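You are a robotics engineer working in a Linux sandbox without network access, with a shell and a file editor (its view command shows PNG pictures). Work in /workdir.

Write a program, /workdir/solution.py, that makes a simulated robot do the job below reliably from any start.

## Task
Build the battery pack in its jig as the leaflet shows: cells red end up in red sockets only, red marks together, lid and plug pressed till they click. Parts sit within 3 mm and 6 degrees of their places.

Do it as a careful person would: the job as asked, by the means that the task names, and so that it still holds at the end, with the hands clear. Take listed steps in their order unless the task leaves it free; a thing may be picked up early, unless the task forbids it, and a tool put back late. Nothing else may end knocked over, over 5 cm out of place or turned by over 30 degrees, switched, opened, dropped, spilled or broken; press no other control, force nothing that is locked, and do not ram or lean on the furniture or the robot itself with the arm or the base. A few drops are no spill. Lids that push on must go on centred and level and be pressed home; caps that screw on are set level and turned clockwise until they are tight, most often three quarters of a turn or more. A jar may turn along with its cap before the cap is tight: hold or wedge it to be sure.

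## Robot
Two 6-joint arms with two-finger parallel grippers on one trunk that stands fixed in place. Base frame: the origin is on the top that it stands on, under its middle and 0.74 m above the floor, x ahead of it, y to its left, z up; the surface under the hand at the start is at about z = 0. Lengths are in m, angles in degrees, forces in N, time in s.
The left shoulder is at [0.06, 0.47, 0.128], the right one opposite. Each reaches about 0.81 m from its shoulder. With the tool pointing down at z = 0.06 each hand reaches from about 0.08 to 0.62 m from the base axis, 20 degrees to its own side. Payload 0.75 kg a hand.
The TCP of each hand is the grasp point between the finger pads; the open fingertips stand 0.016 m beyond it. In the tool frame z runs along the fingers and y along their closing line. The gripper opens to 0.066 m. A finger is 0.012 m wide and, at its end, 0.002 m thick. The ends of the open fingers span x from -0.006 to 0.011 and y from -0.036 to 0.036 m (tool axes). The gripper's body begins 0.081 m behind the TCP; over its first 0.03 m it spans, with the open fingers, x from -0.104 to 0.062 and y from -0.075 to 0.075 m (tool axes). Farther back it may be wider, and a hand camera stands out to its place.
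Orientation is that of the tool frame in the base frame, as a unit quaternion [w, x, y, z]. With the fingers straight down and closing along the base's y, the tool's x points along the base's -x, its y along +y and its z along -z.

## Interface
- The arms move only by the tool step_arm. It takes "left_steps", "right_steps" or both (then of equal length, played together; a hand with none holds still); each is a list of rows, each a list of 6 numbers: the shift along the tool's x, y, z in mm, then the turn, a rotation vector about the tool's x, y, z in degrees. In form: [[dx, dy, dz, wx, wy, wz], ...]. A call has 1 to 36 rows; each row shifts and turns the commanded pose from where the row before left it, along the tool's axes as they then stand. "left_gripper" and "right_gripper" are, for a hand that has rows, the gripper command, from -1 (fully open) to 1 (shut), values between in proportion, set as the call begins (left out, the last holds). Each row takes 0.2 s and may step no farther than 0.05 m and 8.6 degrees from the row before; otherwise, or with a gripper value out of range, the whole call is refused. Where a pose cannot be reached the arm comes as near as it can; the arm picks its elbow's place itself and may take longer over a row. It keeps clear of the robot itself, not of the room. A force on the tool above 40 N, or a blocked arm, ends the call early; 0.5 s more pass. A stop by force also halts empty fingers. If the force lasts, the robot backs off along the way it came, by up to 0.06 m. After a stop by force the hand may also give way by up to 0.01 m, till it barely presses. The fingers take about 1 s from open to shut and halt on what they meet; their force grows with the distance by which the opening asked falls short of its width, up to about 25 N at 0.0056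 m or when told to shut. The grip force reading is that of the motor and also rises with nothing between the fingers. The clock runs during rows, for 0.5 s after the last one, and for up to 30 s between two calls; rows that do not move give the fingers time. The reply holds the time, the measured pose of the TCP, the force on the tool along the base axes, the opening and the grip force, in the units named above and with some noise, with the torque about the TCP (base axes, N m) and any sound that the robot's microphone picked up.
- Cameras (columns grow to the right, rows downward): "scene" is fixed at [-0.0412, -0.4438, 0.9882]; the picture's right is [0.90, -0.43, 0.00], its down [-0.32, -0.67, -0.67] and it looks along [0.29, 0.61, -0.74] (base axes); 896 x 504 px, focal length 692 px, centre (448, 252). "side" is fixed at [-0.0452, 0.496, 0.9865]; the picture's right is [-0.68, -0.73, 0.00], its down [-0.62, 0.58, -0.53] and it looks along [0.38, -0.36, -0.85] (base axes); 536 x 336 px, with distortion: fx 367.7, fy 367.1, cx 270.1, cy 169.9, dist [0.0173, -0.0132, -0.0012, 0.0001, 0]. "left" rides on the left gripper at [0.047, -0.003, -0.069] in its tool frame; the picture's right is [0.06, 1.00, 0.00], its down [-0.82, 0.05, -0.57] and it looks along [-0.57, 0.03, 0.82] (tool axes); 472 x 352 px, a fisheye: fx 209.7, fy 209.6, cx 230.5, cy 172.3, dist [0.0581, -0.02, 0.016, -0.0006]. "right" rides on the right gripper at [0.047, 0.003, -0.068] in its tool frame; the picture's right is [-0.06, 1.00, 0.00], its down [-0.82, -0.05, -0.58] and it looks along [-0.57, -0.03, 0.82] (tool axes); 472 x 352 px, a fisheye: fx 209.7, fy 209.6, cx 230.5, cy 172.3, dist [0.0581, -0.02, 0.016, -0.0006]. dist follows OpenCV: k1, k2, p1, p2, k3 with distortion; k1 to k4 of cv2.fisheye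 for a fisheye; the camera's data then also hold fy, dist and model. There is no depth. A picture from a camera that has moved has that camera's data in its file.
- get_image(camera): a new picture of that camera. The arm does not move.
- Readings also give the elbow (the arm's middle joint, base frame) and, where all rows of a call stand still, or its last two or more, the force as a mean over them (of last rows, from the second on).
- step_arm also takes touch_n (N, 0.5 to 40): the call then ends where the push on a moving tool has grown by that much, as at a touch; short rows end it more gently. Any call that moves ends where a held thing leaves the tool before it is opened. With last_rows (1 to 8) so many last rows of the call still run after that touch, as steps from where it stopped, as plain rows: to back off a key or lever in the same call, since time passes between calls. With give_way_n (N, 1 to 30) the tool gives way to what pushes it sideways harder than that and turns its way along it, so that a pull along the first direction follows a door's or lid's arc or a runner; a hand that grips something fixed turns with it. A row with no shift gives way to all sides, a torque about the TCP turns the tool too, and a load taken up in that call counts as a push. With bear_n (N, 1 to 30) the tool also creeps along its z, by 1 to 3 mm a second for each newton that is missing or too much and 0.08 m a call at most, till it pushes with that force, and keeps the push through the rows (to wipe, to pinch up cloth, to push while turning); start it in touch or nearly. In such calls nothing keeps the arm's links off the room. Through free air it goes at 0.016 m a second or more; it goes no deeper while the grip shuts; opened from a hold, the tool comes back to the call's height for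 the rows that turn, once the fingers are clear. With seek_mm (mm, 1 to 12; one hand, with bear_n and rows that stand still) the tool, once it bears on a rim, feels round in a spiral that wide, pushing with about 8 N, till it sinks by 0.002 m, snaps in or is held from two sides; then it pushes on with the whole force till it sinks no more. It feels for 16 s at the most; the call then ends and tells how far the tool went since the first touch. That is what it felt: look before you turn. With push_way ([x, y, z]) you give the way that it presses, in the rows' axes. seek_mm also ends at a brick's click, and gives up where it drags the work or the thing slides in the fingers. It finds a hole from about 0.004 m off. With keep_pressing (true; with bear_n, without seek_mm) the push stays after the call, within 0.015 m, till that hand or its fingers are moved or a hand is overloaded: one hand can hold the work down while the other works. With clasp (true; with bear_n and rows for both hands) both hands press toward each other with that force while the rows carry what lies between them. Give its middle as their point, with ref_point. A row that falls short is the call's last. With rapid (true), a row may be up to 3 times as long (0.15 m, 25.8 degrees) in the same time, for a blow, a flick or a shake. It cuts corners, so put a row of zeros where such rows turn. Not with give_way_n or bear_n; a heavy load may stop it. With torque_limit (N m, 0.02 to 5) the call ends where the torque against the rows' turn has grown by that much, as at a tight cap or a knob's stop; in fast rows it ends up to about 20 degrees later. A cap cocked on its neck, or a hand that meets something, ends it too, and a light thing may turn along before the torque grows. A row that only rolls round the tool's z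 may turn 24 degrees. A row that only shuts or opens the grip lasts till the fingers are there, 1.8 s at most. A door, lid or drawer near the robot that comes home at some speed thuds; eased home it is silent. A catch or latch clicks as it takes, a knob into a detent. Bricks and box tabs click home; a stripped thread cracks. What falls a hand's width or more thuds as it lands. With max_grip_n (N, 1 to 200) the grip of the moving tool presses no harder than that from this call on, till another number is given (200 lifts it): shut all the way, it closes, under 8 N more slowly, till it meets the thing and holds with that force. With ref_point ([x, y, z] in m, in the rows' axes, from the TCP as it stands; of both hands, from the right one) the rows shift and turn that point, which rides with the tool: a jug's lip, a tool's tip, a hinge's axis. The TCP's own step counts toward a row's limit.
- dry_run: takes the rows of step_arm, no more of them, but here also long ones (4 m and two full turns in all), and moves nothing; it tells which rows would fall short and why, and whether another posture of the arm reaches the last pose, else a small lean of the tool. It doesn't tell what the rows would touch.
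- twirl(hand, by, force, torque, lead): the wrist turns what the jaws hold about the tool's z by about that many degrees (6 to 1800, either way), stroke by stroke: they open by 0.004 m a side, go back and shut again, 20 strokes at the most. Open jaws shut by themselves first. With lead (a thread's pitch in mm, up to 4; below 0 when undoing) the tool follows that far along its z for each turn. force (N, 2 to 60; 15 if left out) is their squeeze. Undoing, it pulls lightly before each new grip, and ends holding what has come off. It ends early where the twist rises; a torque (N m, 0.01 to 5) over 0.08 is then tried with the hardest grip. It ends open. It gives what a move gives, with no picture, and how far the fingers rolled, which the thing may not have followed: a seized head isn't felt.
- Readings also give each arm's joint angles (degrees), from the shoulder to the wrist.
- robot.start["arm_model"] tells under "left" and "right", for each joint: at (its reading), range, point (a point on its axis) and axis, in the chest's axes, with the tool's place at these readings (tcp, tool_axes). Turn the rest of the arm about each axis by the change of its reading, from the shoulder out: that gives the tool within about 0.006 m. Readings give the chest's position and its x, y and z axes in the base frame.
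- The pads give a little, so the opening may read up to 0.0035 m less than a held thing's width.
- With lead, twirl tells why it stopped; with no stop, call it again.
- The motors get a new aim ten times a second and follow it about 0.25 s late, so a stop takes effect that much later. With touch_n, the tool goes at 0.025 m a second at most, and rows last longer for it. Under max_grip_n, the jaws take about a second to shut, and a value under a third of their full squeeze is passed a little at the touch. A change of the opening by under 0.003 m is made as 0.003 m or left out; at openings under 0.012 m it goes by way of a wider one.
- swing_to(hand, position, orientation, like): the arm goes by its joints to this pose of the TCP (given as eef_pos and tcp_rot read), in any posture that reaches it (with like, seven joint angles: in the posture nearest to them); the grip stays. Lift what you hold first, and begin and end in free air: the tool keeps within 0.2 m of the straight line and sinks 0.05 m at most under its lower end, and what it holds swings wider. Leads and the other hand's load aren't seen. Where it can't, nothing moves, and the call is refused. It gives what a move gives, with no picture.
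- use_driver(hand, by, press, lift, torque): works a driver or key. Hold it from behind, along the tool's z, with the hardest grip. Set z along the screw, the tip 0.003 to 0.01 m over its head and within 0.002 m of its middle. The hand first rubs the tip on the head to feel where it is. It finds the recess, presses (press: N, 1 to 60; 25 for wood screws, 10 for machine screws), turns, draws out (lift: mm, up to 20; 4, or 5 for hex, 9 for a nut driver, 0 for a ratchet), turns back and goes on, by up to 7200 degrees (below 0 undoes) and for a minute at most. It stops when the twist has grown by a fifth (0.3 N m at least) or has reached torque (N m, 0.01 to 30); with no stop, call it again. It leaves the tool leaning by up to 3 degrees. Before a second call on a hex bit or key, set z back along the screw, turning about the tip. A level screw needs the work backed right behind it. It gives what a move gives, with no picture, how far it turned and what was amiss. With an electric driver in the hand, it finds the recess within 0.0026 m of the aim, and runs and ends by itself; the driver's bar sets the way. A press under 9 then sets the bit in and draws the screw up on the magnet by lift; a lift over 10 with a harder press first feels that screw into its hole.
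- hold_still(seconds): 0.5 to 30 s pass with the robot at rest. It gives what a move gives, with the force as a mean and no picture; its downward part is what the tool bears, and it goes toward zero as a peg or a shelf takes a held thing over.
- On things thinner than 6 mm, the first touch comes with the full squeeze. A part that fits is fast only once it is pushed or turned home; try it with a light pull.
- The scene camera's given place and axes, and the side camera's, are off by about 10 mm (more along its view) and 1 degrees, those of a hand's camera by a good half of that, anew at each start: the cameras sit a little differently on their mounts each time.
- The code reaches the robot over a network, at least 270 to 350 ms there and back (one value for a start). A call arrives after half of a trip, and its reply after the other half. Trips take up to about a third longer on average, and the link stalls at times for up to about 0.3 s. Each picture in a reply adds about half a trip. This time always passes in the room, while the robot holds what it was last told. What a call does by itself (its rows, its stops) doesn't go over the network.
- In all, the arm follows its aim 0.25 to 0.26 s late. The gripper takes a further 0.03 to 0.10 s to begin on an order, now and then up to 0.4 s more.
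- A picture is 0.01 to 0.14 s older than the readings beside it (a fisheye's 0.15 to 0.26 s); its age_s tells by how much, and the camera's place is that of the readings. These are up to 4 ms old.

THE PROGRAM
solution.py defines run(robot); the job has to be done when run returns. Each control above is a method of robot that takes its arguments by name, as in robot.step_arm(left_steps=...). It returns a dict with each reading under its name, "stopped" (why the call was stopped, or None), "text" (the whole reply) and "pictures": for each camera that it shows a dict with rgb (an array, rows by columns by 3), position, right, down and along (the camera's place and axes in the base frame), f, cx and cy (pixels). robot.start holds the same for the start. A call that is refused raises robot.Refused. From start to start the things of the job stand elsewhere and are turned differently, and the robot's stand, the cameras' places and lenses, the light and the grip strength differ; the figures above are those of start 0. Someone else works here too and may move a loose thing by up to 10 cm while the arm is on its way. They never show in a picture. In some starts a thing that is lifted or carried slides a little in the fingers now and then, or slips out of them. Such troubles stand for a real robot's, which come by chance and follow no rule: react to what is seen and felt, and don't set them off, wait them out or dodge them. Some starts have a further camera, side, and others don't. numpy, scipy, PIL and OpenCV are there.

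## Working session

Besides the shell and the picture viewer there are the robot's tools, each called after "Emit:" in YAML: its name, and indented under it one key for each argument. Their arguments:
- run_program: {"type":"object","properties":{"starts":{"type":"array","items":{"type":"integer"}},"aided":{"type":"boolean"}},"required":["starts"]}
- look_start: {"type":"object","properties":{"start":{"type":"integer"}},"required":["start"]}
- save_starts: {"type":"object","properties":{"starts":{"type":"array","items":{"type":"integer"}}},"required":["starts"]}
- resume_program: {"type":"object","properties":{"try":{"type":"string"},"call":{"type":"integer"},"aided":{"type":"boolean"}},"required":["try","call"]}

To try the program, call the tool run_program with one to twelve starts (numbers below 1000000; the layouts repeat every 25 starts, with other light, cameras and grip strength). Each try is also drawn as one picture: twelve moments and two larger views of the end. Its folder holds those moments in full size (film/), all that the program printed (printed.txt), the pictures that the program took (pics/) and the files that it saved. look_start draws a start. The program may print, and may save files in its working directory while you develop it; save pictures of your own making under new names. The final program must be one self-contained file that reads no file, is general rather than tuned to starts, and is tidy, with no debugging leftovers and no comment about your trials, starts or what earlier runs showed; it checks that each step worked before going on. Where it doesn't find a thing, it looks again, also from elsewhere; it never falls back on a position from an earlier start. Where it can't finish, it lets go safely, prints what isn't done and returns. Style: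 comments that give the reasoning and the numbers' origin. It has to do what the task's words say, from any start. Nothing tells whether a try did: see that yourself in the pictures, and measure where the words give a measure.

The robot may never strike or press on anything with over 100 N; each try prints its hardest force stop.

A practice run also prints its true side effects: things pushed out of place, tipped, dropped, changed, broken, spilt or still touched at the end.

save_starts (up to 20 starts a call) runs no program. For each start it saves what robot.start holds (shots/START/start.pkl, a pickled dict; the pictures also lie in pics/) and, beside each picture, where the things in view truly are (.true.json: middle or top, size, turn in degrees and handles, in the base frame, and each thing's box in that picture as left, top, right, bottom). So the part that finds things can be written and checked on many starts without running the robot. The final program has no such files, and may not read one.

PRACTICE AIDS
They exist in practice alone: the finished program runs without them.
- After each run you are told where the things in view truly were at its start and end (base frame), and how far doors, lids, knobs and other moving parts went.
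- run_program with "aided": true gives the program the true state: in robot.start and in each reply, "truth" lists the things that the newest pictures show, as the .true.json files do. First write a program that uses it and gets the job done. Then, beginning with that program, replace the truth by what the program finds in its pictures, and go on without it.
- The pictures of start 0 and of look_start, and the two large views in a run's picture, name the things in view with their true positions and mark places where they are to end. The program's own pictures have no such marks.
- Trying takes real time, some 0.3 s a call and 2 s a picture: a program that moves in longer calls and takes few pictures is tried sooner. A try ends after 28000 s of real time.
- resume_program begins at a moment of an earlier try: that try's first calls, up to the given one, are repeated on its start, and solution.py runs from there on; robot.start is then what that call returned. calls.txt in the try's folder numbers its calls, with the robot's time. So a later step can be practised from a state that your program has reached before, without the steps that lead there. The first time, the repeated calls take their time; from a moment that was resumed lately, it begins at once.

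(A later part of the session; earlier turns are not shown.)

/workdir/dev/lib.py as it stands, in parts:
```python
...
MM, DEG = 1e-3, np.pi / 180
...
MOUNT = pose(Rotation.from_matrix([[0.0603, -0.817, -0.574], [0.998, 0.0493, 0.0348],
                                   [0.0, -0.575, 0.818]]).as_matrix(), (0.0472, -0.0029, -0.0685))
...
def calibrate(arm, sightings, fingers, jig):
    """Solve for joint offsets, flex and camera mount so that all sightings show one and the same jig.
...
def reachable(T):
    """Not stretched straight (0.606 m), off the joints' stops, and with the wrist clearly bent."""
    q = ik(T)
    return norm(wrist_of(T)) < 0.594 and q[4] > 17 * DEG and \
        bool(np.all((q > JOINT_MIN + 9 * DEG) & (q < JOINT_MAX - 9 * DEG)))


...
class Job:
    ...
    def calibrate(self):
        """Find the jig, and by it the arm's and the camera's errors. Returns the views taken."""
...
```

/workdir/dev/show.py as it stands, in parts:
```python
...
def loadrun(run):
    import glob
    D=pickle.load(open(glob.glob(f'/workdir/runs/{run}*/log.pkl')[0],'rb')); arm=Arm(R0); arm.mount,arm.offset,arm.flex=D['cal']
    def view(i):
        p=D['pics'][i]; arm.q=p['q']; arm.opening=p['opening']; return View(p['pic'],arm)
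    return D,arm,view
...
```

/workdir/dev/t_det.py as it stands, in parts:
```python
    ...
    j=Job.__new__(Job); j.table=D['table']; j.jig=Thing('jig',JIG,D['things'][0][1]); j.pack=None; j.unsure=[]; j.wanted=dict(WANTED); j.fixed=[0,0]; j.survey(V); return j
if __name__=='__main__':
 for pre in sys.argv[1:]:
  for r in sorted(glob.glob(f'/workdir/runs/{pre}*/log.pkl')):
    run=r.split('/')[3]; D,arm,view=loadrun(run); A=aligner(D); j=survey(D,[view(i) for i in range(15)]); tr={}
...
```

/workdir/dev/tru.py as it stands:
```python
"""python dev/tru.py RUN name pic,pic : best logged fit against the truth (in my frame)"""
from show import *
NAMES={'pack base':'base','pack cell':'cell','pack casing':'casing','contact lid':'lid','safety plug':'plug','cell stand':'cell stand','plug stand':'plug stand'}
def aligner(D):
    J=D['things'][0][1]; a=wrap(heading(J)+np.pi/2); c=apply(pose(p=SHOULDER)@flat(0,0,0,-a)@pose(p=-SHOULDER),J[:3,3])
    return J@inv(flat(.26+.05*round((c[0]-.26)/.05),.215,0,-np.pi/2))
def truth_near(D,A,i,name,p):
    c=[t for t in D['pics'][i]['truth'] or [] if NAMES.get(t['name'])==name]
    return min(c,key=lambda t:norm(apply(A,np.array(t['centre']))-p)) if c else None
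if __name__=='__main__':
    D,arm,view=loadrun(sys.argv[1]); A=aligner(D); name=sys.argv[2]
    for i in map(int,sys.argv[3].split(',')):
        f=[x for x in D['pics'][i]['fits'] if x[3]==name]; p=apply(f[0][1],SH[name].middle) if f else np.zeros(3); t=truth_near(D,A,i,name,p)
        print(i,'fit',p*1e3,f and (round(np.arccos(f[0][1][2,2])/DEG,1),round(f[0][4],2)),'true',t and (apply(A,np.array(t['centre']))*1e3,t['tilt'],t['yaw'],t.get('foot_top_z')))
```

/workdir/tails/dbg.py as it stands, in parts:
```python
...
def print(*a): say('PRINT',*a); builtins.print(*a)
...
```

View /tmp/s.png

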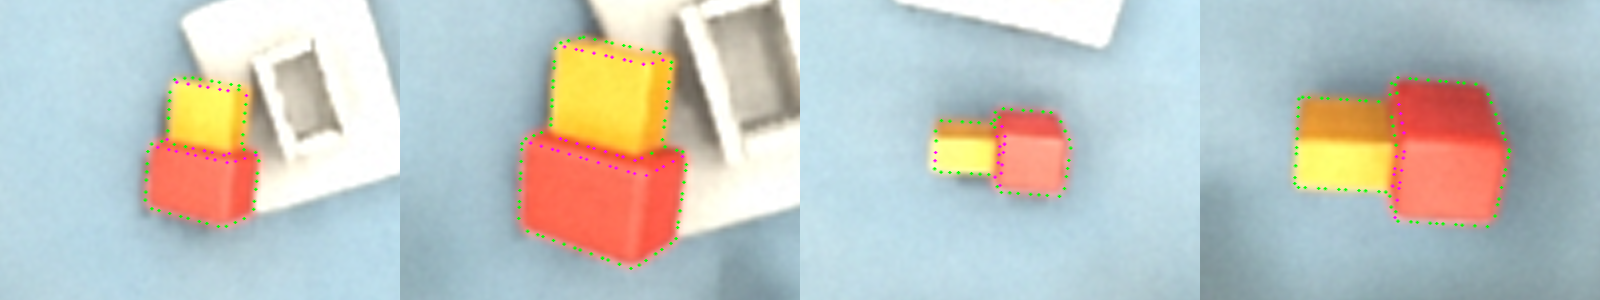

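```bash
cd /workdir && cat > dev/t_cal2.py <<'E'
"""replay the calibration of logged tries"""
from t_det import *
import lib
def replay(run):
    D,arm,view=loadrun(run); arm.offset,arm.flex,arm.mount=np.zeros(6),np.zeros(6),MOUNT
    j=Job.__new__(Job); j.arm=arm; it=iter(range(99))
    j.views_from=lambda poses:[view(next(it)) for T in poses if reachable(T)]
    keep={}; orig=lib.calibrate
    def cal(*a): r=orig(*a); keep['r']=r; keep['a']=a; return r
    lib.calibrate=cal; V=j.calibrate(); lib.calibrate=orig
    return D,arm,view,j,V,keep
if __name__=='__main__':
  for pre in sys.argv[1:]:
   for r in sorted(glob.glob(f'/workdir/runs/{pre}*/log.pkl')):
    run=r.split('/')[3]; D,arm,view,j,V,keep=replay(run); jig,res,x=keep['r']
    print(run[4:],'res',res.round().astype(int),'mount',x[3:9]*U,'off',x[9:14]/DEG,'flex',x[14:18]/DEG*10,'sc%',round(x[18]*100,1),'fq',round(keep['a'][2].quality,2))
E
(python dev/t_cal2.py 017 > /tmp/a.txt 2>&1 &) ; python dev/t_cal2.py 018; cat /tmp/a.txt
```

```text
start10 res [3 1 2 3 1 2 2 2 1 2 2 2] mount [ 1.4  7.2 -0.5 -0.4  0.1  0.4] off [-0.1  0.8  0.5  0.9  2.1] flex [ 0.1 -1.4  1.5  1.7] sc% -0.3 fq 0.98
start12 res [1 3 2 1 2 1 2 3 2 3 2 3 1] mount [-6.2  1.9 -7.9 -0.5  0.3 -0.3] off [ 0.6 -0.3 -1.1  3.  -0.2] flex [-0.2 -0.4 -3.  -2. ] sc% 0.6 fq 0.97
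start14 res [1 0 2 1 2 2 2 2 1 2 1 3 1] mount [ 5.5 -4.1 11.  -0.3  0.   0.4] off [ 0.4 -0.2  0.8  1.1  2.8] flex [-0.3 -0.1 -0.2 -0.7] sc% 0.2 fq 0.93
start15 res [3 2 1 2 3 2 2 1 2 1 1 1] mount [ 1.5  0.2  9.1 -0.8 -0.2  0.4] off [ 0.5 -1.4 -0.2  0.5 -4.1] flex [-0.4  1.7 -0.3 -1.1] sc% 0.3 fq 0.93
start16 res [2 1 2 4 2 1 1 1 3 3 2 7] mount [ 0.9  8.1  0.8 -0.9  0.7  0.1] off [ 0.1  0.9 -0.8 -0.9  3.7] flex [-0.  -2.6  0.7  3.2] sc% -0.3 fq 0.95
start7 res [2 3 1 1 2 1 1 1 2 1 1 1 2] mount [-6.4 -3.3 -0.8 -0.1 -0.4 -0.1] off [-0.2  0.2 -2.8  1.   0.3] flex [ 0.1  0.3 -1.8 -0.3] sc% -0.1 fq 0.96
start8 res [2 1 2 1 2 2 2 2 2 1 2 1] mount [ 2.1 -3.4  6.5 -0.6 -0.7  0.2] off [-0.7  1.3 -4.5 -0.5  0.5] flex [ 0.2 -1.1  0.3 -0.4] sc% -0.1 fq 0.93
start9 res [2 3 4 1 1 3 4 1 2 3 1 1] mount [ -5.2  -2.5 -11.5  -0.4  -0.1  -0.2] off [-0.   0.6 -6.2 -1.2 -1. ] flex [-0.4 -2.8  0.7  2.8] sc% 0.6 fq 0.97
start11 res [2 1 2 1 1 1 4 2 1 1 1 1 2] mount [ 2.2  6.6  1.4 -0.2 -0.   0.1] off [ 0.  -0.2 -1.4 -1.3 -2.3] flex [ 0.   0.1 -0.  -0.5] sc% 0.2 fq 0.94
start13 res [2 1 2 2 3 1 1 4 3 2 2 1] mount [-1.8  6.3 -5.7 -0.4  0.3 -0.2] off [-0.2  2.4 -3.  -2.  -2.2] flex [ 0.3 -5.1 -2.1  1.8] sc% -0.2 fq 0.97
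start14 res [0 1 2 2 2 2 3 2 1 2 2 2 2] mount [ 5.6 -4.1 11.  -0.3  0.   0.5] off [0.2 0.3 0.8 1.  2.7] flex [-0.2 -0.8 -0.8  0.3] sc% 0.1 fq 0.93
start6 res [1 1 1 1 1 3 2 2 1 1 1 1] mount [ 0.3 -2.1  3.5 -0.3 -0.1 -0.1] off [ 0.5 -0.3 -0.3  0.3 -3. ] flex [-0.2 -0.5 -0.7 -1.7] sc% -0.0 fq 0.95
```

```bash
cd /workdir && wc -l src/* && cat build.py
```

```text
  134 src/a_geom.py
  186 src/b_arm.py
  294 src/c_view.py
   32 src/d_parts.py
  225 src/e_find.py
  143 src/f_plan.py
  533 src/g_job.py
 1547 total
import sys,glob
parts=[open(f).read().strip('\n') for f in sorted(glob.glob('/workdir/src/[a-z]_*.py'))]
if len(sys.argv)>1 and sys.argv[1]=='lib':
    open('/workdir/dev/lib.py','w').write('\n\n\n'.join(parts)+'\n'); sys.exit()
open('/workdir/dev/lib.py','w').write('\n\n\n'.join(parts)+'\n')
parts+=[open('/workdir/tails/'+f+'.py').read().strip('\n') for f in sys.argv[1:]]
open('/workdir/solution.py','w').write('\n\n\n'.join(parts)+'\n')
```

```bash
cd /workdir && cat src/g_job.py
```

```text
# ---------------------------------------------------------------- the job

class Trouble(Exception):
    """A step didn't work out; it may be tried again after a new look."""


# Waist angle, distance from the shoulder's axis and pitch of nine views that cover the mat.
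SCAN = [(-5, 0.2, -12), (-5, 0.33, -5), (-15, 0.44, 0), (-38, 0.5, 10), (-40, 0.37, 0), (-45, 0.22, -12),
        (-72, 0.24, -10), (-72, 0.38, 0), (-62, 0.5, 10)]
# Yaw, pitch and roll of views of the jig that tell the joints' offsets from the camera's.
JIG_VIEWS = [(-90, 0, 0), (-135, 10, 0), (-45, -10, 20), (0, 20, 0), (45, 0, -15), (90, 0, 0)]
SEAT_VIEWS = [(-90, 0, 0), (-20, 0, 0)]


def looking_at(point, R, distance):
    """The tool pose that shows the point in the picture's upper half, clear of the fingers."""
    return pose(R, point - R @ apply(MOUNT, np.array([0, -0.4, 0.917]) * distance))


class Step:
    """One part to put in: its possible seats in its host's frame, and two heights above the seat
    in mm: where it can first catch on a rim, and where it is let go. A part that latches has
    press: the height of its top in its own frame and the fingers' opening for pressing it, in mm."""

    def __init__(self, label, name, shape, seats, rim, let_go, red_up=True, press=None):
        self.label, self.name, self.shape, self.seats = label, name, shape, seats
        self.rim, self.let_go, self.red_up, self.press = rim, let_go, red_up, press


def seats_at(x, y, z, step, turned=np.eye(4)):
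    return [flat(x * MM, y * MM, z * MM, yaw) @ turned for yaw in turns(step)]


JIG_FLOOR = 8
STEPS = [
    Step("base", "base", BASE, seats_at(0, 0, JIG_FLOOR, 360), 8.5, 0),
    # A cell is let go 10 mm deep in its socket, with the fingers still above its neighbours.
    *[Step(f"cell {k + 1}", "cell", CELL, seats_at(x, y, 43, 15, np.eye(4) if red else UPSIDE_DOWN), 22, 12.5, red)
      for k, (x, y, red) in enumerate(SOCKETS)],
    Step("casing", "casing", CASING, seats_at(0, 0, 8, 180), 22, 0),
    # The lid is pressed in its middle, astride the plug's socket.
    Step("lid", "lid", LID, seats_at(0, 0, 78, 360), 7.5, 0, press=(13, 26)),
    Step("plug", "plug", PLUG, seats_at(LID_SOCKET_X, 0, 105.6, 180), 7.3, 0, press=(15, 0)),
]


class Job:
    def __init__(self, robot):
        self.arm = Arm(robot)
        self.fixed = [Thing("foot", ARM_FOOT, pose(p=SHOULDER * [1, 1, 0])),
                      Thing("pole", CAMERA_POLE, pose(p=X * 0.035))]
        self.things, self.unsure, self.wanted = [], [], dict(WANTED)
        self.table = self.jig = self.pack = self.held = self.in_hand = self.gripped = self.grasp = None

    # ------------------------------------------------------------ looking

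    def look(self):
        view = View(self.arm.snap(), self.arm)
        if self.held:
            self.held.T = self.arm.tool @ self.in_hand
        return view

    def views_from(self, poses):
        views = []
        for T in filter(reachable, poses):
            self.travel(T)
            views.append(self.look())
        return views

    def scan(self):
        return self.views_from([pose(hand(waist * DEG, pitch * DEG),
                                     SHOULDER * [1, 1, 0] + rot(Z * waist * DEG) @ (radius, 0, 0.2))
                                for waist, radius, pitch in SCAN])

    def calibrate(self):
        """Find the jig, and by it the arm's and the camera's errors. Returns the views taken."""
        def sight(view, T, doubt, reaches):
            fit = track(JIG, T, [view], doubt, reaches=reaches)
            fit.T = inv(view.camera) @ fit.T
            return [(view.q, fit)] if fit.quality > 0.55 and fit.count > 150 else []

        def hunt(view):
            score, x, y, yaw = Chart([view], self.table, (0.12, 0.05), (0.55, 0.4)).search(
                THE_JIG.pattern, THE_JIG.yaws, 1, 0.05)[0]
            T = flat(x, y, 0, yaw)
            return sight(view, T, spread(15, 15, 4, 6), (12, 8, 5, 3, 2, 2)) if score > 0.55 else []

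        def solve(sightings):
            if len(sightings) < 3:
                raise Trouble("the jig was not found")
            q, fit = max(sightings, key=lambda s: s[1].quality * s[1].count)
            T = self.arm.true(q) @ self.arm.mount @ fit.T
            jig = calibrate(self.arm, sightings, fingers, flat(*T[:2, 3], 0, heading(T)))[0]
            for view in views:
                view.update()
            return jig

        views = self.scan()
        self.table, fingers = table_colour(views), fit_fingers(views)
        self.arm.mount = inv(fingers.T)
        for view in views:
            view.update()
        sightings = sum(map(hunt, views), [])
        if not sightings:
            raise Trouble("the jig was not found")
        q, fit = max(sightings, key=lambda s: s[1].quality * s[1].count)
        middle = (self.arm.true(q) @ self.arm.mount @ fit.T)[:3, 3] * [1, 1, 0]
        near = self.views_from([looking_at(middle, hand(*np.array(angles) * DEG), 0.235) for angles in JIG_VIEWS])
        views += near
        jig = solve(sightings + sum(map(hunt, near), []))
        jig = solve(sum((sight(view, jig, spread(3, 3, 1, 1), (5, 3, 2, 2)) for view in views), []))
        self.jig = Thing("jig", JIG, jig)
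        self.things = [self.jig]
        return views

    def survey(self, views):
        """Find all that is not yet in the jig anew."""
        chart = Chart(views, self.table, *BENCH)
        if len(self.fixed) == 2:
            score, x, y, yaw = chart.search(LEAFLET_PATTERN, np.arange(-12, 13) * DEG, 1, 0.05)[0]
            self.fixed.append(Thing("leaflet", LEAFLET, flat(x, y, 0, yaw) @ LEAFLET_LEAN))
        self.things = [self.jig] + ([self.pack] if self.pack else []) + self.unsure
        for name, count in self.wanted.items():
            count -= sum(thing.name == name for thing in self.unsure)
            if count:
                self.things += detect(chart, name, count, self.things)

    def fit(self, thing, views, doubt, reaches, but=None):
        """Track a thing in the views; doubt is given in the table's axes."""
        axes = thing.T[:3, :3].T ** 2
        doubt = np.sqrt(np.r_[axes @ doubt[:3] ** 2, axes @ doubt[3:] ** 2])
        return track(thing.shape, thing.T, views, doubt, neighbours(self.things, thing.T, but or thing), reaches)

    def refit(self, thing, views, doubt, reaches=(8, 5, 3, 2, 2)):
        """Correct a thing's pose, and say whether it is there."""
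        fit = self.fit(thing, views, doubt, reaches)
        if fit.quality > 0.42:
            thing.T = fit.T
        return fit.quality > 0.42

    @property
    def host(self):
        return self.pack or self.jig

    def refit_host(self, views):
        """Jig and pack stand level at a known height, which one camera could only guess at."""
        self.host.T = flat(*self.host.T[:2, 3], JIG_FLOOR * MM * bool(self.pack), heading(self.host.T))
        loose = self.held is not None and self.held.name == "plug"  # seen from the side and close by
        return self.refit(self.host, views, spread(1, 1, 0.5, 0.7) if loose else spread(1, 0.1, 0.1, 0.7), (5, 3, 2, 2))

    def holding(self):
        """The pads give up to 3.5 mm, so the opening reads less than the thing's width."""
        return self.held and not self.arm.dropped and -5 < self.arm.opening / MM - self.grasp.width < 2

    def check_grip(self, least=0.2):
        """See how the thing sits in the fingers now. Returns the view.

        One camera judges distance poorly, so the thing is taken to be where it was gripped, unless
        it fits the picture clearly better slid down, or turned about the line between the pads.
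        """
        view, held = self.look(), self.held
        if not self.holding():
            raise Trouble(f"the {held.name} is not in the fingers")

        def loosely(starts):
            return max((self.fit(Thing(held.name, held.shape, T), [view], spread(4, 4, 6, 6), (16, 10, 6, 4, 2, 2), held)
                        for T in starts), key=lambda fit: fit.quality)

        held.T = self.arm.tool @ self.gripped
        fit = stayed = self.fit(held, [view], spread(1, 0.3, 1.5, 1.5), (5, 3, 2, 2))
        slid = loosely([held.T, shifted(held.T, -Z * 0.006)])
        if slid.quality > max(fit.quality + 0.12, 0.35):
            fit = slid
        if fit.quality < 0.4:
            hinge = self.arm.tool @ pose(p=PINCH)
            turned = loosely(hinge @ pose(rot(Y * a * DEG)) @ inv(hinge) @ held.T for a in range(-90, 91, 15) if a)
            if turned.quality > fit.quality + 0.25:
                fit = turned
        if fit.quality < least:
            raise Trouble(f"the {held.name} is not seen in the fingers")
        held.T, self.in_hand = fit.T, inv(self.arm.tool) @ fit.T
        if fit is not stayed:
            self.gripped = self.in_hand
        return view

    # ------------------------------------------------------------ moving about

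    def obstacles(self, but=None):
        return [(t.shape, t.T) for t in self.fixed + self.things if t is not but]

    def carried(self, T):
        """The hand at this pose, and what it holds."""
        return [(hand_shape(FULL_OPENING), T)] + ([(self.held.shape, T @ self.in_hand)] if self.held else [])

    def lifted(self, T):
        floor = max([TRAVEL] + [highest(t.shape, t.T) + 0.012 for t in self.things + self.unsure if t is not self.held])
        return shifted(T, Z * max(0, floor - min(lowest(*part) for part in self.carried(T))))

    def expect(self, done):
        if not done:
            raise Trouble(self.arm.reply["stopped"].partition(": ")[2].partition(";")[0])

    def rise(self):
        goal = self.lifted(self.arm.tool)
        if goal[2, 3] > self.arm.tool[2, 3] + 3 * MM:
            self.expect(self.arm.line(goal))

    def travel(self, T):
        """Straight up, then over everything to T (or above it), pulling in where the leaflet is near."""
        self.rise()
        a, b = self.arm.q, self.arm.joints(self.lifted(T))

        def path(share, pull):
            return self.lifted(self.arm.true(swept(a, b, share, pull)))

        def room(pull):
            return min(gap(*part, thing.shape, thing.T) for share in np.linspace(0.1, 0.9, 9)
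                       for part in self.carried(path(share, pull)) for thing in self.fixed)

        pull = next((pull for pull in (0, 0.04, -0.04, 0.08, 0.12) if room(pull) > 0.012), 0)
        self.expect(self.arm.follow(lambda share: self.arm.joints(path(share, pull)), 0.04))

    # ------------------------------------------------------------ taking and putting

    def pick(self, thing, grasp):
        """Look from above and again from close by, since the thing may have been moved; then take it."""
        arm = self.arm
        self.travel(shifted(thing.T @ grasp.T, Z * 0.05))
        before = thing.T
        if not self.refit(thing, [self.look()], spread(4, 1, 1, 4)) or norm((thing.T - before)[:3, 3]) > 0.008:
            raise Trouble(f"the {thing.name} is not where it was")
        self.expect(arm.line(shifted(thing.T @ grasp.T, Z * 0.03)))
        if not self.refit(thing, [self.look()], spread(2, 0.7, 0.7, 2), (5, 3, 2, 2)):
            raise Trouble(f"the {thing.name} is not where it was")
        if grasp.opening < FULL_OPENING:
            arm.grip(grasp.opening)
        goal = thing.T @ grasp.T
        arm.settle(shifted(goal, Z * 0.03), PINCH, close=0.8 * MM)
        if not arm.lower(goal):
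            raise Trouble(f"a finger met something beside the {thing.name}")
        arm.grip(0)
        # Closing has brought the thing to the middle between the fingers.
        self.in_hand = inv(arm.tool) @ thing.T
        self.in_hand = self.gripped = shifted(self.in_hand, -Y * apply(self.in_hand @ grasp.T, PINCH)[1])
        self.held, self.grasp, self.unsure = thing, grasp, []
        if not self.holding():
            raise Trouble(f"the fingers did not close on the {thing.name}")
        self.expect(arm.line(shifted(arm.tool, Z * 0.03), 0.008, touching=True))
        self.check_grip()

    def let_go(self):
        """Open no wider than the grasp needs, and only open fully once the fingers are clear."""
        arm, opening = self.arm, self.grasp.opening
        self.held.T = arm.tool @ self.in_hand
        self.held = None
        arm.grip(min(opening, 30) if self.grasp.width < 25 else opening)
        self.expect(arm.line(shifted(arm.tool, Z * 0.03), 0.01))
        if opening < FULL_OPENING:
            arm.grip(FULL_OPENING)

    def free_spot(self, grasps, later):
        """A pose on the mat for what is held: clear of other things and easy to take, also later."""
        thing, obstacles = self.held, self.obstacles(self.held)
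        firm = [grasp for grasp in grasps if grasp.firm and grasp.cost < 1]
        best, least = None, np.inf
        for T in resting_poses(thing):
            tool = T @ inv(self.in_hand)
            room = reachable(tool) and min(gap(thing.shape, T, *obstacle, 0.02) for obstacle in obstacles + later)
            if room > 0.008:
                cost = (0.02 - room) / 0.004 + strain(tool, TRAVEL, self.grasp.opening, obstacles)
                if cost < least - 1:
                    cost += min(30, best_grasp(Thing(thing.name, thing.shape, T), firm, obstacles + later)[1])
                if cost < least - 1:
                    best, least = T, cost
                if least < 5:
                    break
        if best is None:
            raise Trouble(f"there is no room to set the {thing.name} down")
        return best

    def set_down(self, grasps, later=()):
        thing, T = self.held, self.free_spot(grasps, list(later))
        tool = T @ inv(self.in_hand)
        self.travel(tool)
        self.check_grip(least=0)
        self.expect(self.arm.line(shifted(T, Z * 0.02) @ inv(self.in_hand)))
        self.arm.lower(shifted(T, -Z * 0.002) @ inv(self.in_hand))
        self.let_go()
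        thing.T = flat(*thing.T[:2, 3], 0, 0) @ pose(T[:3, :3], Z * T[2, 3])

    def take(self, step):
        """Get a part for this step into a firm grasp; one that lies badly is moved first."""
        def cost(thing):
            grasp, least = best_grasp(thing, grasps, self.obstacles(thing))
            # Cells that stand the right way up go first, since a lying one can serve either way.
            return least + 20 * (1 - thing.T[2, 2] * (1 if step.red_up else -1)), grasp, thing

        grasps = grasps_of(step.name, step.red_up)
        for _ in range(3):
            choices = [cost(thing) for thing in self.things if thing.name == step.name]
            if not choices:
                raise Trouble(f"no {step.name} is to be seen")
            _, grasp, thing = min(choices, key=lambda choice: choice[0])
            if grasp is None:
                raise Trouble(f"the {step.name} lies where the hand can't get at it")
            self.pick(thing, grasp)
            if grasp.firm:
                return
            self.set_down(grasps)
        raise Trouble(f"the {step.name} could not be brought into reach")

    def choose_seat(self, step):
        """The seat that suits the hand best; best of all if the fingers could follow the part right down."""
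        def cost(seat):
            tool, opening = self.host.T @ seat @ inv(self.in_hand), min(self.grasp.opening, round(self.grasp.width) + 9)
            obstacles = self.obstacles(self.held)
            return strain(shifted(tool, Z * step.let_go * MM), 0.04, opening, obstacles) + \
                0.3 * min(10, strain(tool, 0.04, round(self.grasp.width), obstacles))

        least, seat = min(((cost(seat), seat) for seat in step.seats), key=lambda choice: choice[0])
        if least == np.inf:
            raise Trouble(f"the {step.name} can't be put in as it is held")
        return seat

    def over(self, seat, height):
        """The tool's pose that holds the part so many mm above its seat."""
        return shifted(self.host.T @ seat, Z * height * MM) @ inv(self.in_hand)

    def height(self, seat):
        return (self.arm.tool @ self.in_hand - self.host.T @ seat)[2, 3] / MM

    def line_up(self, T, close):
        """Settle at T so that the held part's lower end, which goes in first, is in its place."""
        part = T @ self.in_hand
        foot = np.r_[apply(part, self.held.shape.middle)[:2], lowest(self.held.shape, part)]
        self.arm.settle(T, apply(inv(T), foot), close)

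    def insert(self, step):
        """Line the part up high above its seat and come straight down, past posts and cells."""
        arm = self.arm
        for _ in range(3):
            seat = self.choose_seat(step)
            self.travel(self.over(seat, step.rim))
            self.refit_host([self.check_grip()])
            above = self.lifted(self.over(seat, step.rim))
            if angle_between(arm.tool, above) > 5 * DEG:
                continue
            self.expect(arm.line(above))
            self.line_up(above, 0.8 * MM)
            put_in = self.plug_in if step.name == "plug" else self.feel_in
            if arm.lower(self.over(seat, step.rim + 3)) and put_in(step, seat):
                self.things.remove(self.held)
                self.unsure = [self.held]
                return self.let_go()
            self.expect(arm.line(shifted(arm.tool, Z * 0.015), 0.008, touching=True))
            self.check_grip()
        raise Trouble(f"the {step.name} did not go in")

    def aim(self, step, seat):
        """Look again and line the part up 3 mm over the rim. There is no room for a large correction."""
        self.refit_host([self.check_grip()])
        start = self.over(seat, step.rim + 3)
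        near = norm((start - self.arm.tool)[:2, 3]) < 4 * MM and angle_between(start, self.arm.tool) < 4 * DEG
        if near:
            self.line_up(start, 0.5 * MM)
        return near

    def move_to_height(self, seat, height):
        self.arm.line(shifted(self.arm.tool, Z * (height - self.height(seat)) * MM), 0.004, touching=True)

    def feel_in(self, step, seat):
        """From just above the rim, get the part into its opening.

        The joints stick and slip by about 1 mm at the hand, which is all the play the parts have.
        So a miss is normal: lift and aim anew; if that doesn't help, feel round on the rim.
        """
        arm = self.arm
        for radius in (0, 0, 0, 3, 0, 4):
            if not self.aim(step, seat):
                return False
            arm.line(self.over(seat, step.rim - 6.5), 0.004, touching=True)
            depth = step.rim - self.height(seat)
            entered = depth > 5.5 or depth > 3.5 and arm.reply["left_ft_force"][2] < 7
            if radius and not entered and not arm.clicked:
                arm.seek(radius, 9)
                entered = step.rim - self.height(seat) > 5
            if entered and not arm.clicked:
                self.move_to_height(seat, step.let_go or -3)
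                self.check_grip()
            if arm.clicked or entered and self.height(seat) < step.let_go + 4:
                return True
            self.move_to_height(seat, step.rim + 3)
        return False

    def plug_in(self, step, seat):
        """The plug meets its catch 2 mm in, so its height says little: feel round and push till it clicks.

        If it is held from the sides and still doesn't click, it is left standing, to be pressed.
        """
        arm = self.arm
        for radius in (2, 3, 4):
            if not self.aim(step, seat):
                return False
            arm.line(self.over(seat, step.rim - 5), 0.004, touching=True)
            if not arm.clicked:
                arm.seek(radius, 18)
            if arm.clicked or radius > 2 and "it sank" in (arm.reply["stopped"] or ""):
                return True
            self.move_to_height(seat, step.rim + 3)
        return False

    def inspect(self, step):
        """Look at the seat from two sides. Returns the views, the part if it is seen there, and
        how many mm it is above the seat (inf unless it is level and within 2.5 mm sideways)."""
        seat = self.host.T @ step.seats[0]
        views = self.views_from([looking_at(apply(seat, step.shape.middle), hand(*np.array(angles) * DEG), 0.2)
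                                 for angles in SEAT_VIEWS])
        fit = max((self.fit(Thing(step.name, step.shape, shifted(seat, Z * up * MM)), views, spread(2, 4, 3, 3),
                            (8, 5, 3, 2, 2)) for up in (0, step.rim / 2, step.rim)), key=lambda f: f.quality)
        if fit.quality < 0.45:
            return views, None, np.inf
        off = (fit.T - seat)[:3, 3] / MM
        true = norm(off[:2]) < 2.5 and fit.T[:3, 2] @ seat[:3, 2] > np.cos(6 * DEG)
        return views, Thing(step.name, step.shape, fit.T), off[2] if true else np.inf

    def press(self, part, top, opening):
        """Push down with the fingertips till it clicks. The arm gives 1 mm to 1.5 N, so 26 mm is 39 N."""
        arm = self.arm
        arm.grip(opening)
        touch = flat(*part.T[:3, 3], heading(self.pack.T)) @ Grasp((0, 0, top + 3.5), 0, 0, 0, 0, 0).T
        self.travel(shifted(touch, Z * 0.012))
        self.expect(arm.line(shifted(touch, Z * 0.008)))
        arm.settle(shifted(touch, Z * 0.008), PINCH)
        for depth in range(2, 27, 4):
            aim = arm.joints(shifted(touch, -Z * depth * MM))
            if not arm.play([aim + arm.lag(aim, arm.way) + arm.bias] * 3) or arm.clicked:
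                break
        arm.line(shifted(touch, Z * 0.03), 0.004, touching=True)
        arm.grip(FULL_OPENING)

    def secure(self, step):
        """Whether the part is home, after pressing if need be; it then counts as part of the pack.

        A click is proof. A part that looks home is never taken again: latched, it would lift the pack.
        """
        self.things = [thing for thing in self.things if thing not in self.unsure]
        views, part, height = self.inspect(step)
        self.unsure, home = [part] if part else [], height < step.rim / 2
        if step.press and height < step.rim + 1.5:
            for _ in range(3 if home else 1):
                if not self.arm.clicked:
                    self.press(part, *step.press)
                    views, part, height = self.inspect(step)
                    self.unsure = [part] if part else []
        if not (home or height < step.rim / 2 or step.press and self.arm.clicked):
            return False
        if self.pack:
            self.pack.shape = self.pack.shape.joined(step.shape, step.seats[0])
        else:
            self.pack = Thing("pack", BASE, part.T)
            self.things.append(self.pack)
        self.wanted[step.name] -= 1
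        self.unsure = []
        self.refit_host(views)
        return True

    def come_clear(self):
        """After trouble: what is still held is set down, not dropped, and the hand goes up empty."""
        arm = self.arm
        if self.holding() and not arm.clicked:
            self.set_down(grasps_of(self.held.name))
        if self.held:
            self.things.remove(self.held)
            self.held = None
        if arm.opening < 0.06:
            arm.grip(min(FULL_OPENING, arm.opening / MM + 9))
        self.rise()
        arm.grip(FULL_OPENING)

    def persist(self, label, work, tries=8):
        """Do the work; after trouble come clear and try again. It is told whether this is a new try."""
        for again in range(tries):
            try:
                if again:
                    self.come_clear()
                return work(again)
            except Trouble as trouble:
                print(f"{label}: {trouble}")
        raise Trouble(f"gave up on the {label}")

    def mount(self, step, again):
        if again and self.secure(step):
            return
        if again or step.name in ("casing", "lid", "plug"):  # things may have been moved meanwhile
            self.survey(self.scan())
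        self.take(step)
        self.insert(step)
        if not self.secure(step):
            raise Trouble("it is not in its seat")

    def clear_plug(self, again):
        """A plug that the finished pack would hem in is moved while there is still room."""
        if again:
            self.survey(self.scan())
        finished = functools.reduce(lambda shape, step: shape.joined(step.shape, step.seats[0]), STEPS[1:], BASE)
        later = [(finished, self.jig.T @ STEPS[0].seats[0])]
        grasps = grasps_of("plug")
        for plug in [t for t in self.things if t.name == "plug"]:
            staying = [(t.shape, t.T) for t in self.fixed + self.things if t.name not in [s.name for s in STEPS]]
            if best_grasp(plug, grasps, staying + later)[1] > 8:
                grasp, cost = best_grasp(plug, grasps, self.obstacles(plug))
                if grasp:
                    self.pick(plug, grasp)
                    self.set_down(grasps, later)


def run(robot):
    job, left = Job(robot), [step.label for step in STEPS]
    park_right_arm(robot)
    try:
        job.persist("jig", lambda again: job.survey(job.calibrate()), 3)
        job.persist("plug", job.clear_plug)
        for step in STEPS:
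            job.arm.clicked = False
            job.persist(step.label, functools.partial(job.mount, step))
            left.remove(step.label)
            if step.press and not job.arm.clicked:
                left.append(f"the click of the {step.label}")
    except Trouble as trouble:
        print(f"Stopped: {trouble}.")
    with contextlib.suppress(Trouble):
        job.persist("hand", lambda again: job.come_clear(), 2)
    print(f"Not done: {', '.join(left)}." if left else "The battery pack is built.")
```

```bash
cd /workdir && cat src/a_geom.py src/b_arm.py
```

```text
import contextlib
import functools
import itertools

import cv2
import numpy as np
from scipy.optimize import least_squares
from scipy.spatial.transform import Rotation

MM, DEG = 1e-3, np.pi / 180
X, Y, Z = np.eye(3)


# ---------------------------------------------------------------- rigid motions (4 x 4 matrices)

def pose(R=None, p=(0, 0, 0)):
    T = np.eye(4)
    T[:3, 3] = p
    if R is not None:
        T[:3, :3] = R
    return T


def inv(T):
    return pose(T[:3, :3].T, -T[:3, :3].T @ T[:3, 3])


def rot(v):
    return cv2.Rodrigues(np.asarray(v, float))[0]


def exp6(x):
    return pose(rot(x[3:6]), x[:3])


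def log6(T):
    return np.r_[T[:3, 3], Rotation.from_matrix(T[:3, :3]).as_rotvec()]


def angle_between(A, B):
    return norm(log6(inv(A) @ B)[3:])


def apply(T, points):
    return points @ T[:3, :3].T + T[:3, 3]


def flat(x, y, z, yaw):
    return pose(rot(Z * yaw), (x, y, z))


def shifted(T, by):
    return pose(p=by) @ T


def heading(T):
    return np.arctan2(T[1, 0], T[0, 0])


def wrap(angle):
    return (angle + np.pi) % (2 * np.pi) - np.pi


def norm(v):
    return np.linalg.norm(v, axis=-1)


def hand(yaw, pitch=0.0, roll=0.0):
    """Tool axes with the fingers down and the camera looking toward the heading yaw.

    A positive pitch swings the fingertips forward, so that the camera's side goes down.
    """
    return rot(Z * yaw) @ rot(-Y * pitch) @ rot(X * roll) @ np.diag([-1.0, 1.0, -1.0])


# ---------------------------------------------------------------- kinematics of the left arm

# Link lengths and joint ranges as robot.start["arm_model"] gives them.
SHOULDER = np.array([0.06, 0.47, 0.128])
UPPER_ARM = np.array([0.06, 0.0, 0.3])
FOREARM, HAND = 0.3, 0.1997
JOINT_MIN = np.array([-175, -104, 2, -175, -105, -175]) * DEG
JOINT_MAX = np.array([175, 70, 178, 175, 126, 175]) * DEG


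def chain(q):
    """The tool's pose, and a point on and the direction of each joint's axis."""
    R1 = rot(Z * q[0])
    elbow = SHOULDER + R1 @ rot(Y * q[1]) @ UPPER_ARM
    R3 = R1 @ rot(Y * (q[1] + q[2]))
    wrist = elbow + FOREARM * R3[:, 2]
    R5 = R3 @ rot(Z * q[3]) @ rot(Y * q[4])
    tool = pose(R5 @ rot(Z * q[5]), wrist + HAND * R5[:, 2])
    points = np.array([SHOULDER, SHOULDER, elbow, wrist, wrist, wrist])
    return tool, points, np.array([Z, R1[:, 1], R1[:, 1], R3[:, 2], R5[:, 1], R5[:, 2]])


def fk(q):
    return chain(q)[0]


def bend(radius, height):
    """Shoulder and elbow angle that put the wrist at this place in the arm's plane, elbow up."""
    upper, span = norm(UPPER_ARM), np.hypot(radius, height)
    cosine = (upper ** 2 + span ** 2 - FOREARM ** 2) / (2 * upper * span)
    lean = np.arctan2(radius, height) - np.arccos(np.clip(cosine, -1, 1))
    shoulder = lean - np.arctan2(UPPER_ARM[0], UPPER_ARM[2])
    forearm = np.arctan2(radius - upper * np.sin(lean), height - upper * np.cos(lean))
    return shoulder, forearm - shoulder


def wrist_of(T):
    return T[:3, 3] - HAND * T[:3, 2] - SHOULDER


def ik(T):
    w = wrist_of(T)
    waist = np.arctan2(w[1], w[0])
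    shoulder, elbow = bend(np.hypot(w[0], w[1]), w[2])
    M = (rot(Z * waist) @ rot(Y * (shoulder + elbow))).T @ T[:3, :3]
    return np.array([waist, shoulder, elbow, np.arctan2(M[1, 2], M[0, 2]),
                     np.arccos(np.clip(M[2, 2], -1, 1)), np.arctan2(M[2, 1], -M[2, 0])])


def weight_torques(q):
    """Each joint's load in N m, with 0.9 kg guessed for upper arm, forearm and hand each."""
    tool, points, axes = chain(q)
    centres = [(1, (points[1] + points[2]) / 2), (2, 0.4 * points[2] + 0.6 * points[3]),
               (5, points[3] + 0.085 * tool[:3, 2] - 0.008 * tool[:3, 0])]
    torques = np.zeros(6)
    for last, centre in centres:
        lever = centre - points[:last + 1]
        torques[:last + 1] += 8.8 * (axes[:last + 1, 1] * lever[:, 0] - axes[:last + 1, 0] * lever[:, 1])
    return torques
# ---------------------------------------------------------------- moving the arm

def pose_in(reply, side):
    w, x, y, z = reply[side + "_tcp_rot"]
    return pose(Rotation.from_quat([x, y, z, w]).as_matrix(), reply[side + "_eef_pos"])


def rows_along(poses):
    steps = [log6(inv(a) @ b) for a, b in zip(poses, poses[1:])]
    return [[float(v) for v in np.r_[s[:3] / MM, s[3:] / DEG]] for s in steps]


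def between(A, B, share):
    step = log6(inv(A) @ B)
    return A @ exp6(step * share)


def swept(a, b, share, pull=0.0):
    """Joints part way from a to b; the wrist's height and distance change evenly, less a pull inward."""
    q = a + (b - a) * share
    wa, wb = wrist_of(fk(a)), wrist_of(fk(b))
    radius = norm(wa[:2]) * (1 - share) + norm(wb[:2]) * share - pull * np.sin(np.pi * share)
    lean = q[1] + q[2] + q[4]
    q[1], q[2] = bend(radius, wa[2] * (1 - share) + wb[2] * share)
    q[4] = lean - q[1] - q[2]
    return q


# The hand camera's nominal place and axes in the tool frame, from the robot's description.
MOUNT = pose(Rotation.from_matrix([[0.0603, -0.817, -0.574], [0.998, 0.0493, 0.0348],
                                   [0.0, -0.575, 0.818]]).as_matrix(), (0.0472, -0.0029, -0.0685))
FULL_OPENING = 66
STILL = [0.0] * 6
# How far a joint trails its aim, measured over many moves: by friction, which grows with the
# joint's load in N m, and by sag under that load.
FRICTION = np.array([0.12, 0.15, 0.15, 0.15, 0.16, 0.22]) * DEG
FRICTION_PER_LOAD = 0.07 * DEG
SAG_PER_LOAD = np.array([0, 0.12, 0.1, 0.1, 0.1, 0]) * DEG
# A joint that breaks loose lands about this far from where it was sent.
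JUMP = np.array([0.04, 0.04, 0.04, 0.1, 0.1, 0.1]) * DEG


class Arm:
    """The left arm. Poses are true ones, once offset, flex and mount have been calibrated."""

    def __init__(self, robot):
        self.robot = robot
        self.offset, self.flex, self.mount = np.zeros(6), np.zeros(6), MOUNT
        self.way, self.bias = np.zeros(6), np.zeros(6)
        self.clicked = self.dropped = False
        self.take(robot.start)
        self.aim, self.moves = self.q + self.lag(self.q, 0), 1

    def take(self, reply):
        self.reply = reply
        self.q = ik(pose_in(reply, "left"))
        self.opening = reply["left_opening"]
        self.dropped |= "left the tool" in (reply["stopped"] or "")
        self.listen(reply)

    def listen(self, reply):
        heard = reply["text"].partition("heard:")[2].partition("\n")[0]
        self.clicked |= "snap" in heard or "click" in heard

    def true(self, q):
        return fk(q + self.offset + self.flex * weight_torques(q))

    @property
    def tool(self):
        return self.true(self.q)

    def joints(self, T):
        q = ik(T) - self.offset
        return q - self.flex * weight_torques(q)

    def lag(self, q, way):
        load = weight_torques(q)
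        return (FRICTION + FRICTION_PER_LOAD * np.abs(load)) * way - SAG_PER_LOAD * load

    def call(self, rows, **options):
        """One step_arm; False if it was stopped. After a stop the aim is taken to be the tool's pose."""
        self.take(self.robot.step_arm(left_steps=rows, **options))
        if self.reply["stopped"] or "bear_n" in options:
            self.aim, self.moves, self.bias = self.q.copy(), 1, -self.lag(self.q, self.way)
        return not self.reply["stopped"]

    def play(self, aims, **options):
        for k in range(0, len(aims), 36):
            rows = rows_along([fk(q) for q in [self.aim, *aims[k:k + 36]]])
            self.aim = aims[k:k + 36][-1].copy()
            if not self.call(rows, **options):
                return False
        return True

    def follow(self, curve, step, touching=False):
        """Move the joints along curve(0..1), eased in and out, with their lag fed forward.

        What the model of the lag misses in free air holds for the next degree or two. Over long
        moves its mean is an error in the aim itself, which is only known from summing up rows.
        """
        probe = [fk(curve(s)) for s in np.linspace(0, 1, 9)]
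        moves = np.array([log6(inv(a) @ b) for a, b in zip(probe, probe[1:])])
        need = 8 * max(norm(moves[:, :3]).max() / step, norm(moves[:, 3:]).max() / (6 * DEG))
        count = int(np.ceil(need + 0.3)) + (2 if need > 2 else 0)
        pace = np.minimum(1, np.minimum(np.arange(count) + 1, count - np.arange(count)) / 3)
        start, extreme, aims = self.q, self.q.copy(), []
        for share in np.cumsum(pace) / pace.sum():
            q = curve(share)
            turned = np.abs(q - extreme) > 0.04 * DEG
            self.way[turned] = np.sign(q - extreme)[turned]
            extreme[turned] = q[turned]
            bias = self.bias * np.exp(-np.abs(q - start) / (2 * DEG))
            aims.append(q + self.lag(q, self.way) + bias)
        self.bias = bias
        done = self.play(aims + [aims[-1]])
        if done and not touching:
            if np.abs(self.q - start).max() > 8 * DEG:
                self.moves = min(self.moves + 1, 10)
                self.aim -= (self.aim - self.q - self.lag(self.q, self.way)) / self.moves
            self.bias = self.aim - self.q - self.lag(self.q, self.way)
        return done

    def line(self, T, step=0.02, touching=False):
        here = self.tool
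        return self.follow(lambda share: self.joints(between(here, T, share)), step, touching)

    def lower(self, T):
        """Go down to T in steps of 7 mm at most; False where the tool stays behind, as on something.

        The arm gives 1 mm to 1.5 N, so this feels a touch at some 5 to 15 N. The force reading
        can't do that: friction alone swings it by 10 N.
        """
        here = self.tool
        count = int(np.ceil(max(here[2, 3] - T[2, 3], MM) / 0.007))
        for k in range(count):
            goal = between(here, T, (k + 1) / count)
            if not self.line(goal, 0.004, touching=True) or self.tool[2, 3] > goal[2, 3] + 3.5 * MM:
                return False
        return True

    def settle(self, T, point, close=0.6 * MM, tries=4):
        """Bring a point of the tool frame to where T has it, stirring as few joints as will do."""
        goal = self.joints(T)
        for _ in range(tries):
            tool, points, axes = chain(self.q)
            effect = np.c_[np.cross(axes, apply(tool, point) - points) * [1, 1, 0.3], axes * [0.02, 0.02, 0.05]]
            error = goal - self.q
            if norm(error @ effect) < close:
                break
            options = []
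            for use in map(np.array, list(itertools.product((False, True), repeat=6))[1:]):
                step = np.zeros(6)
                step[use] = np.linalg.lstsq(effect[use].T, error @ effect, rcond=None)[0]
                noise = norm(effect) * JUMP * use
                options.append((norm((error - step) @ effect) ** 2 + noise @ noise + 1e-4 * step @ step, step))
            step = np.clip(min(options, key=lambda option: option[0])[1], -2 * DEG, 2 * DEG)
            way = np.where(step != 0, np.sign(step), self.way)
            aim = self.aim + step + 0.8 * (self.lag(self.q, way) - self.lag(self.q, self.way))
            self.way = way
            self.play([aim, aim])
        self.bias = self.aim - self.q - self.lag(self.q, self.way)

    def seek(self, radius, force):
        """Bear straight down and feel round, so many mm wide, till what is held sinks in."""
        self.call([STILL] * 3, bear_n=force, seek_mm=radius, push_way=[float(v) for v in -self.tool[2, :3]])

    def grip(self, opening):
        """Open to so many mm; 0 shuts with the full force."""
        self.dropped = False
        self.call([STILL], left_gripper=1 - 2 * opening / FULL_OPENING)

    def snap(self):
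        reply = self.robot.get_image(camera="left")
        self.listen(reply)
        data = reply["pictures"]["left"]
        axes = np.array([data["right"], data["down"], data["along"]]).T
        self.q = ik(pose(Rotation.from_matrix(axes).as_matrix(), data["position"]) @ inv(MOUNT))
        return data


def park_right_arm(robot):
    """The left arm does the whole job; the right one only has to be out of its way."""
    here = pose_in(robot.start, "right")
    if here[1, 3] > -0.3:
        away = pose(here[:3, :3], (0.32, -0.42, max(here[2, 3], 0.24)))
        robot.step_arm(right_steps=rows_along([between(here, away, s) for s in np.linspace(0, 1, 25)]))
```

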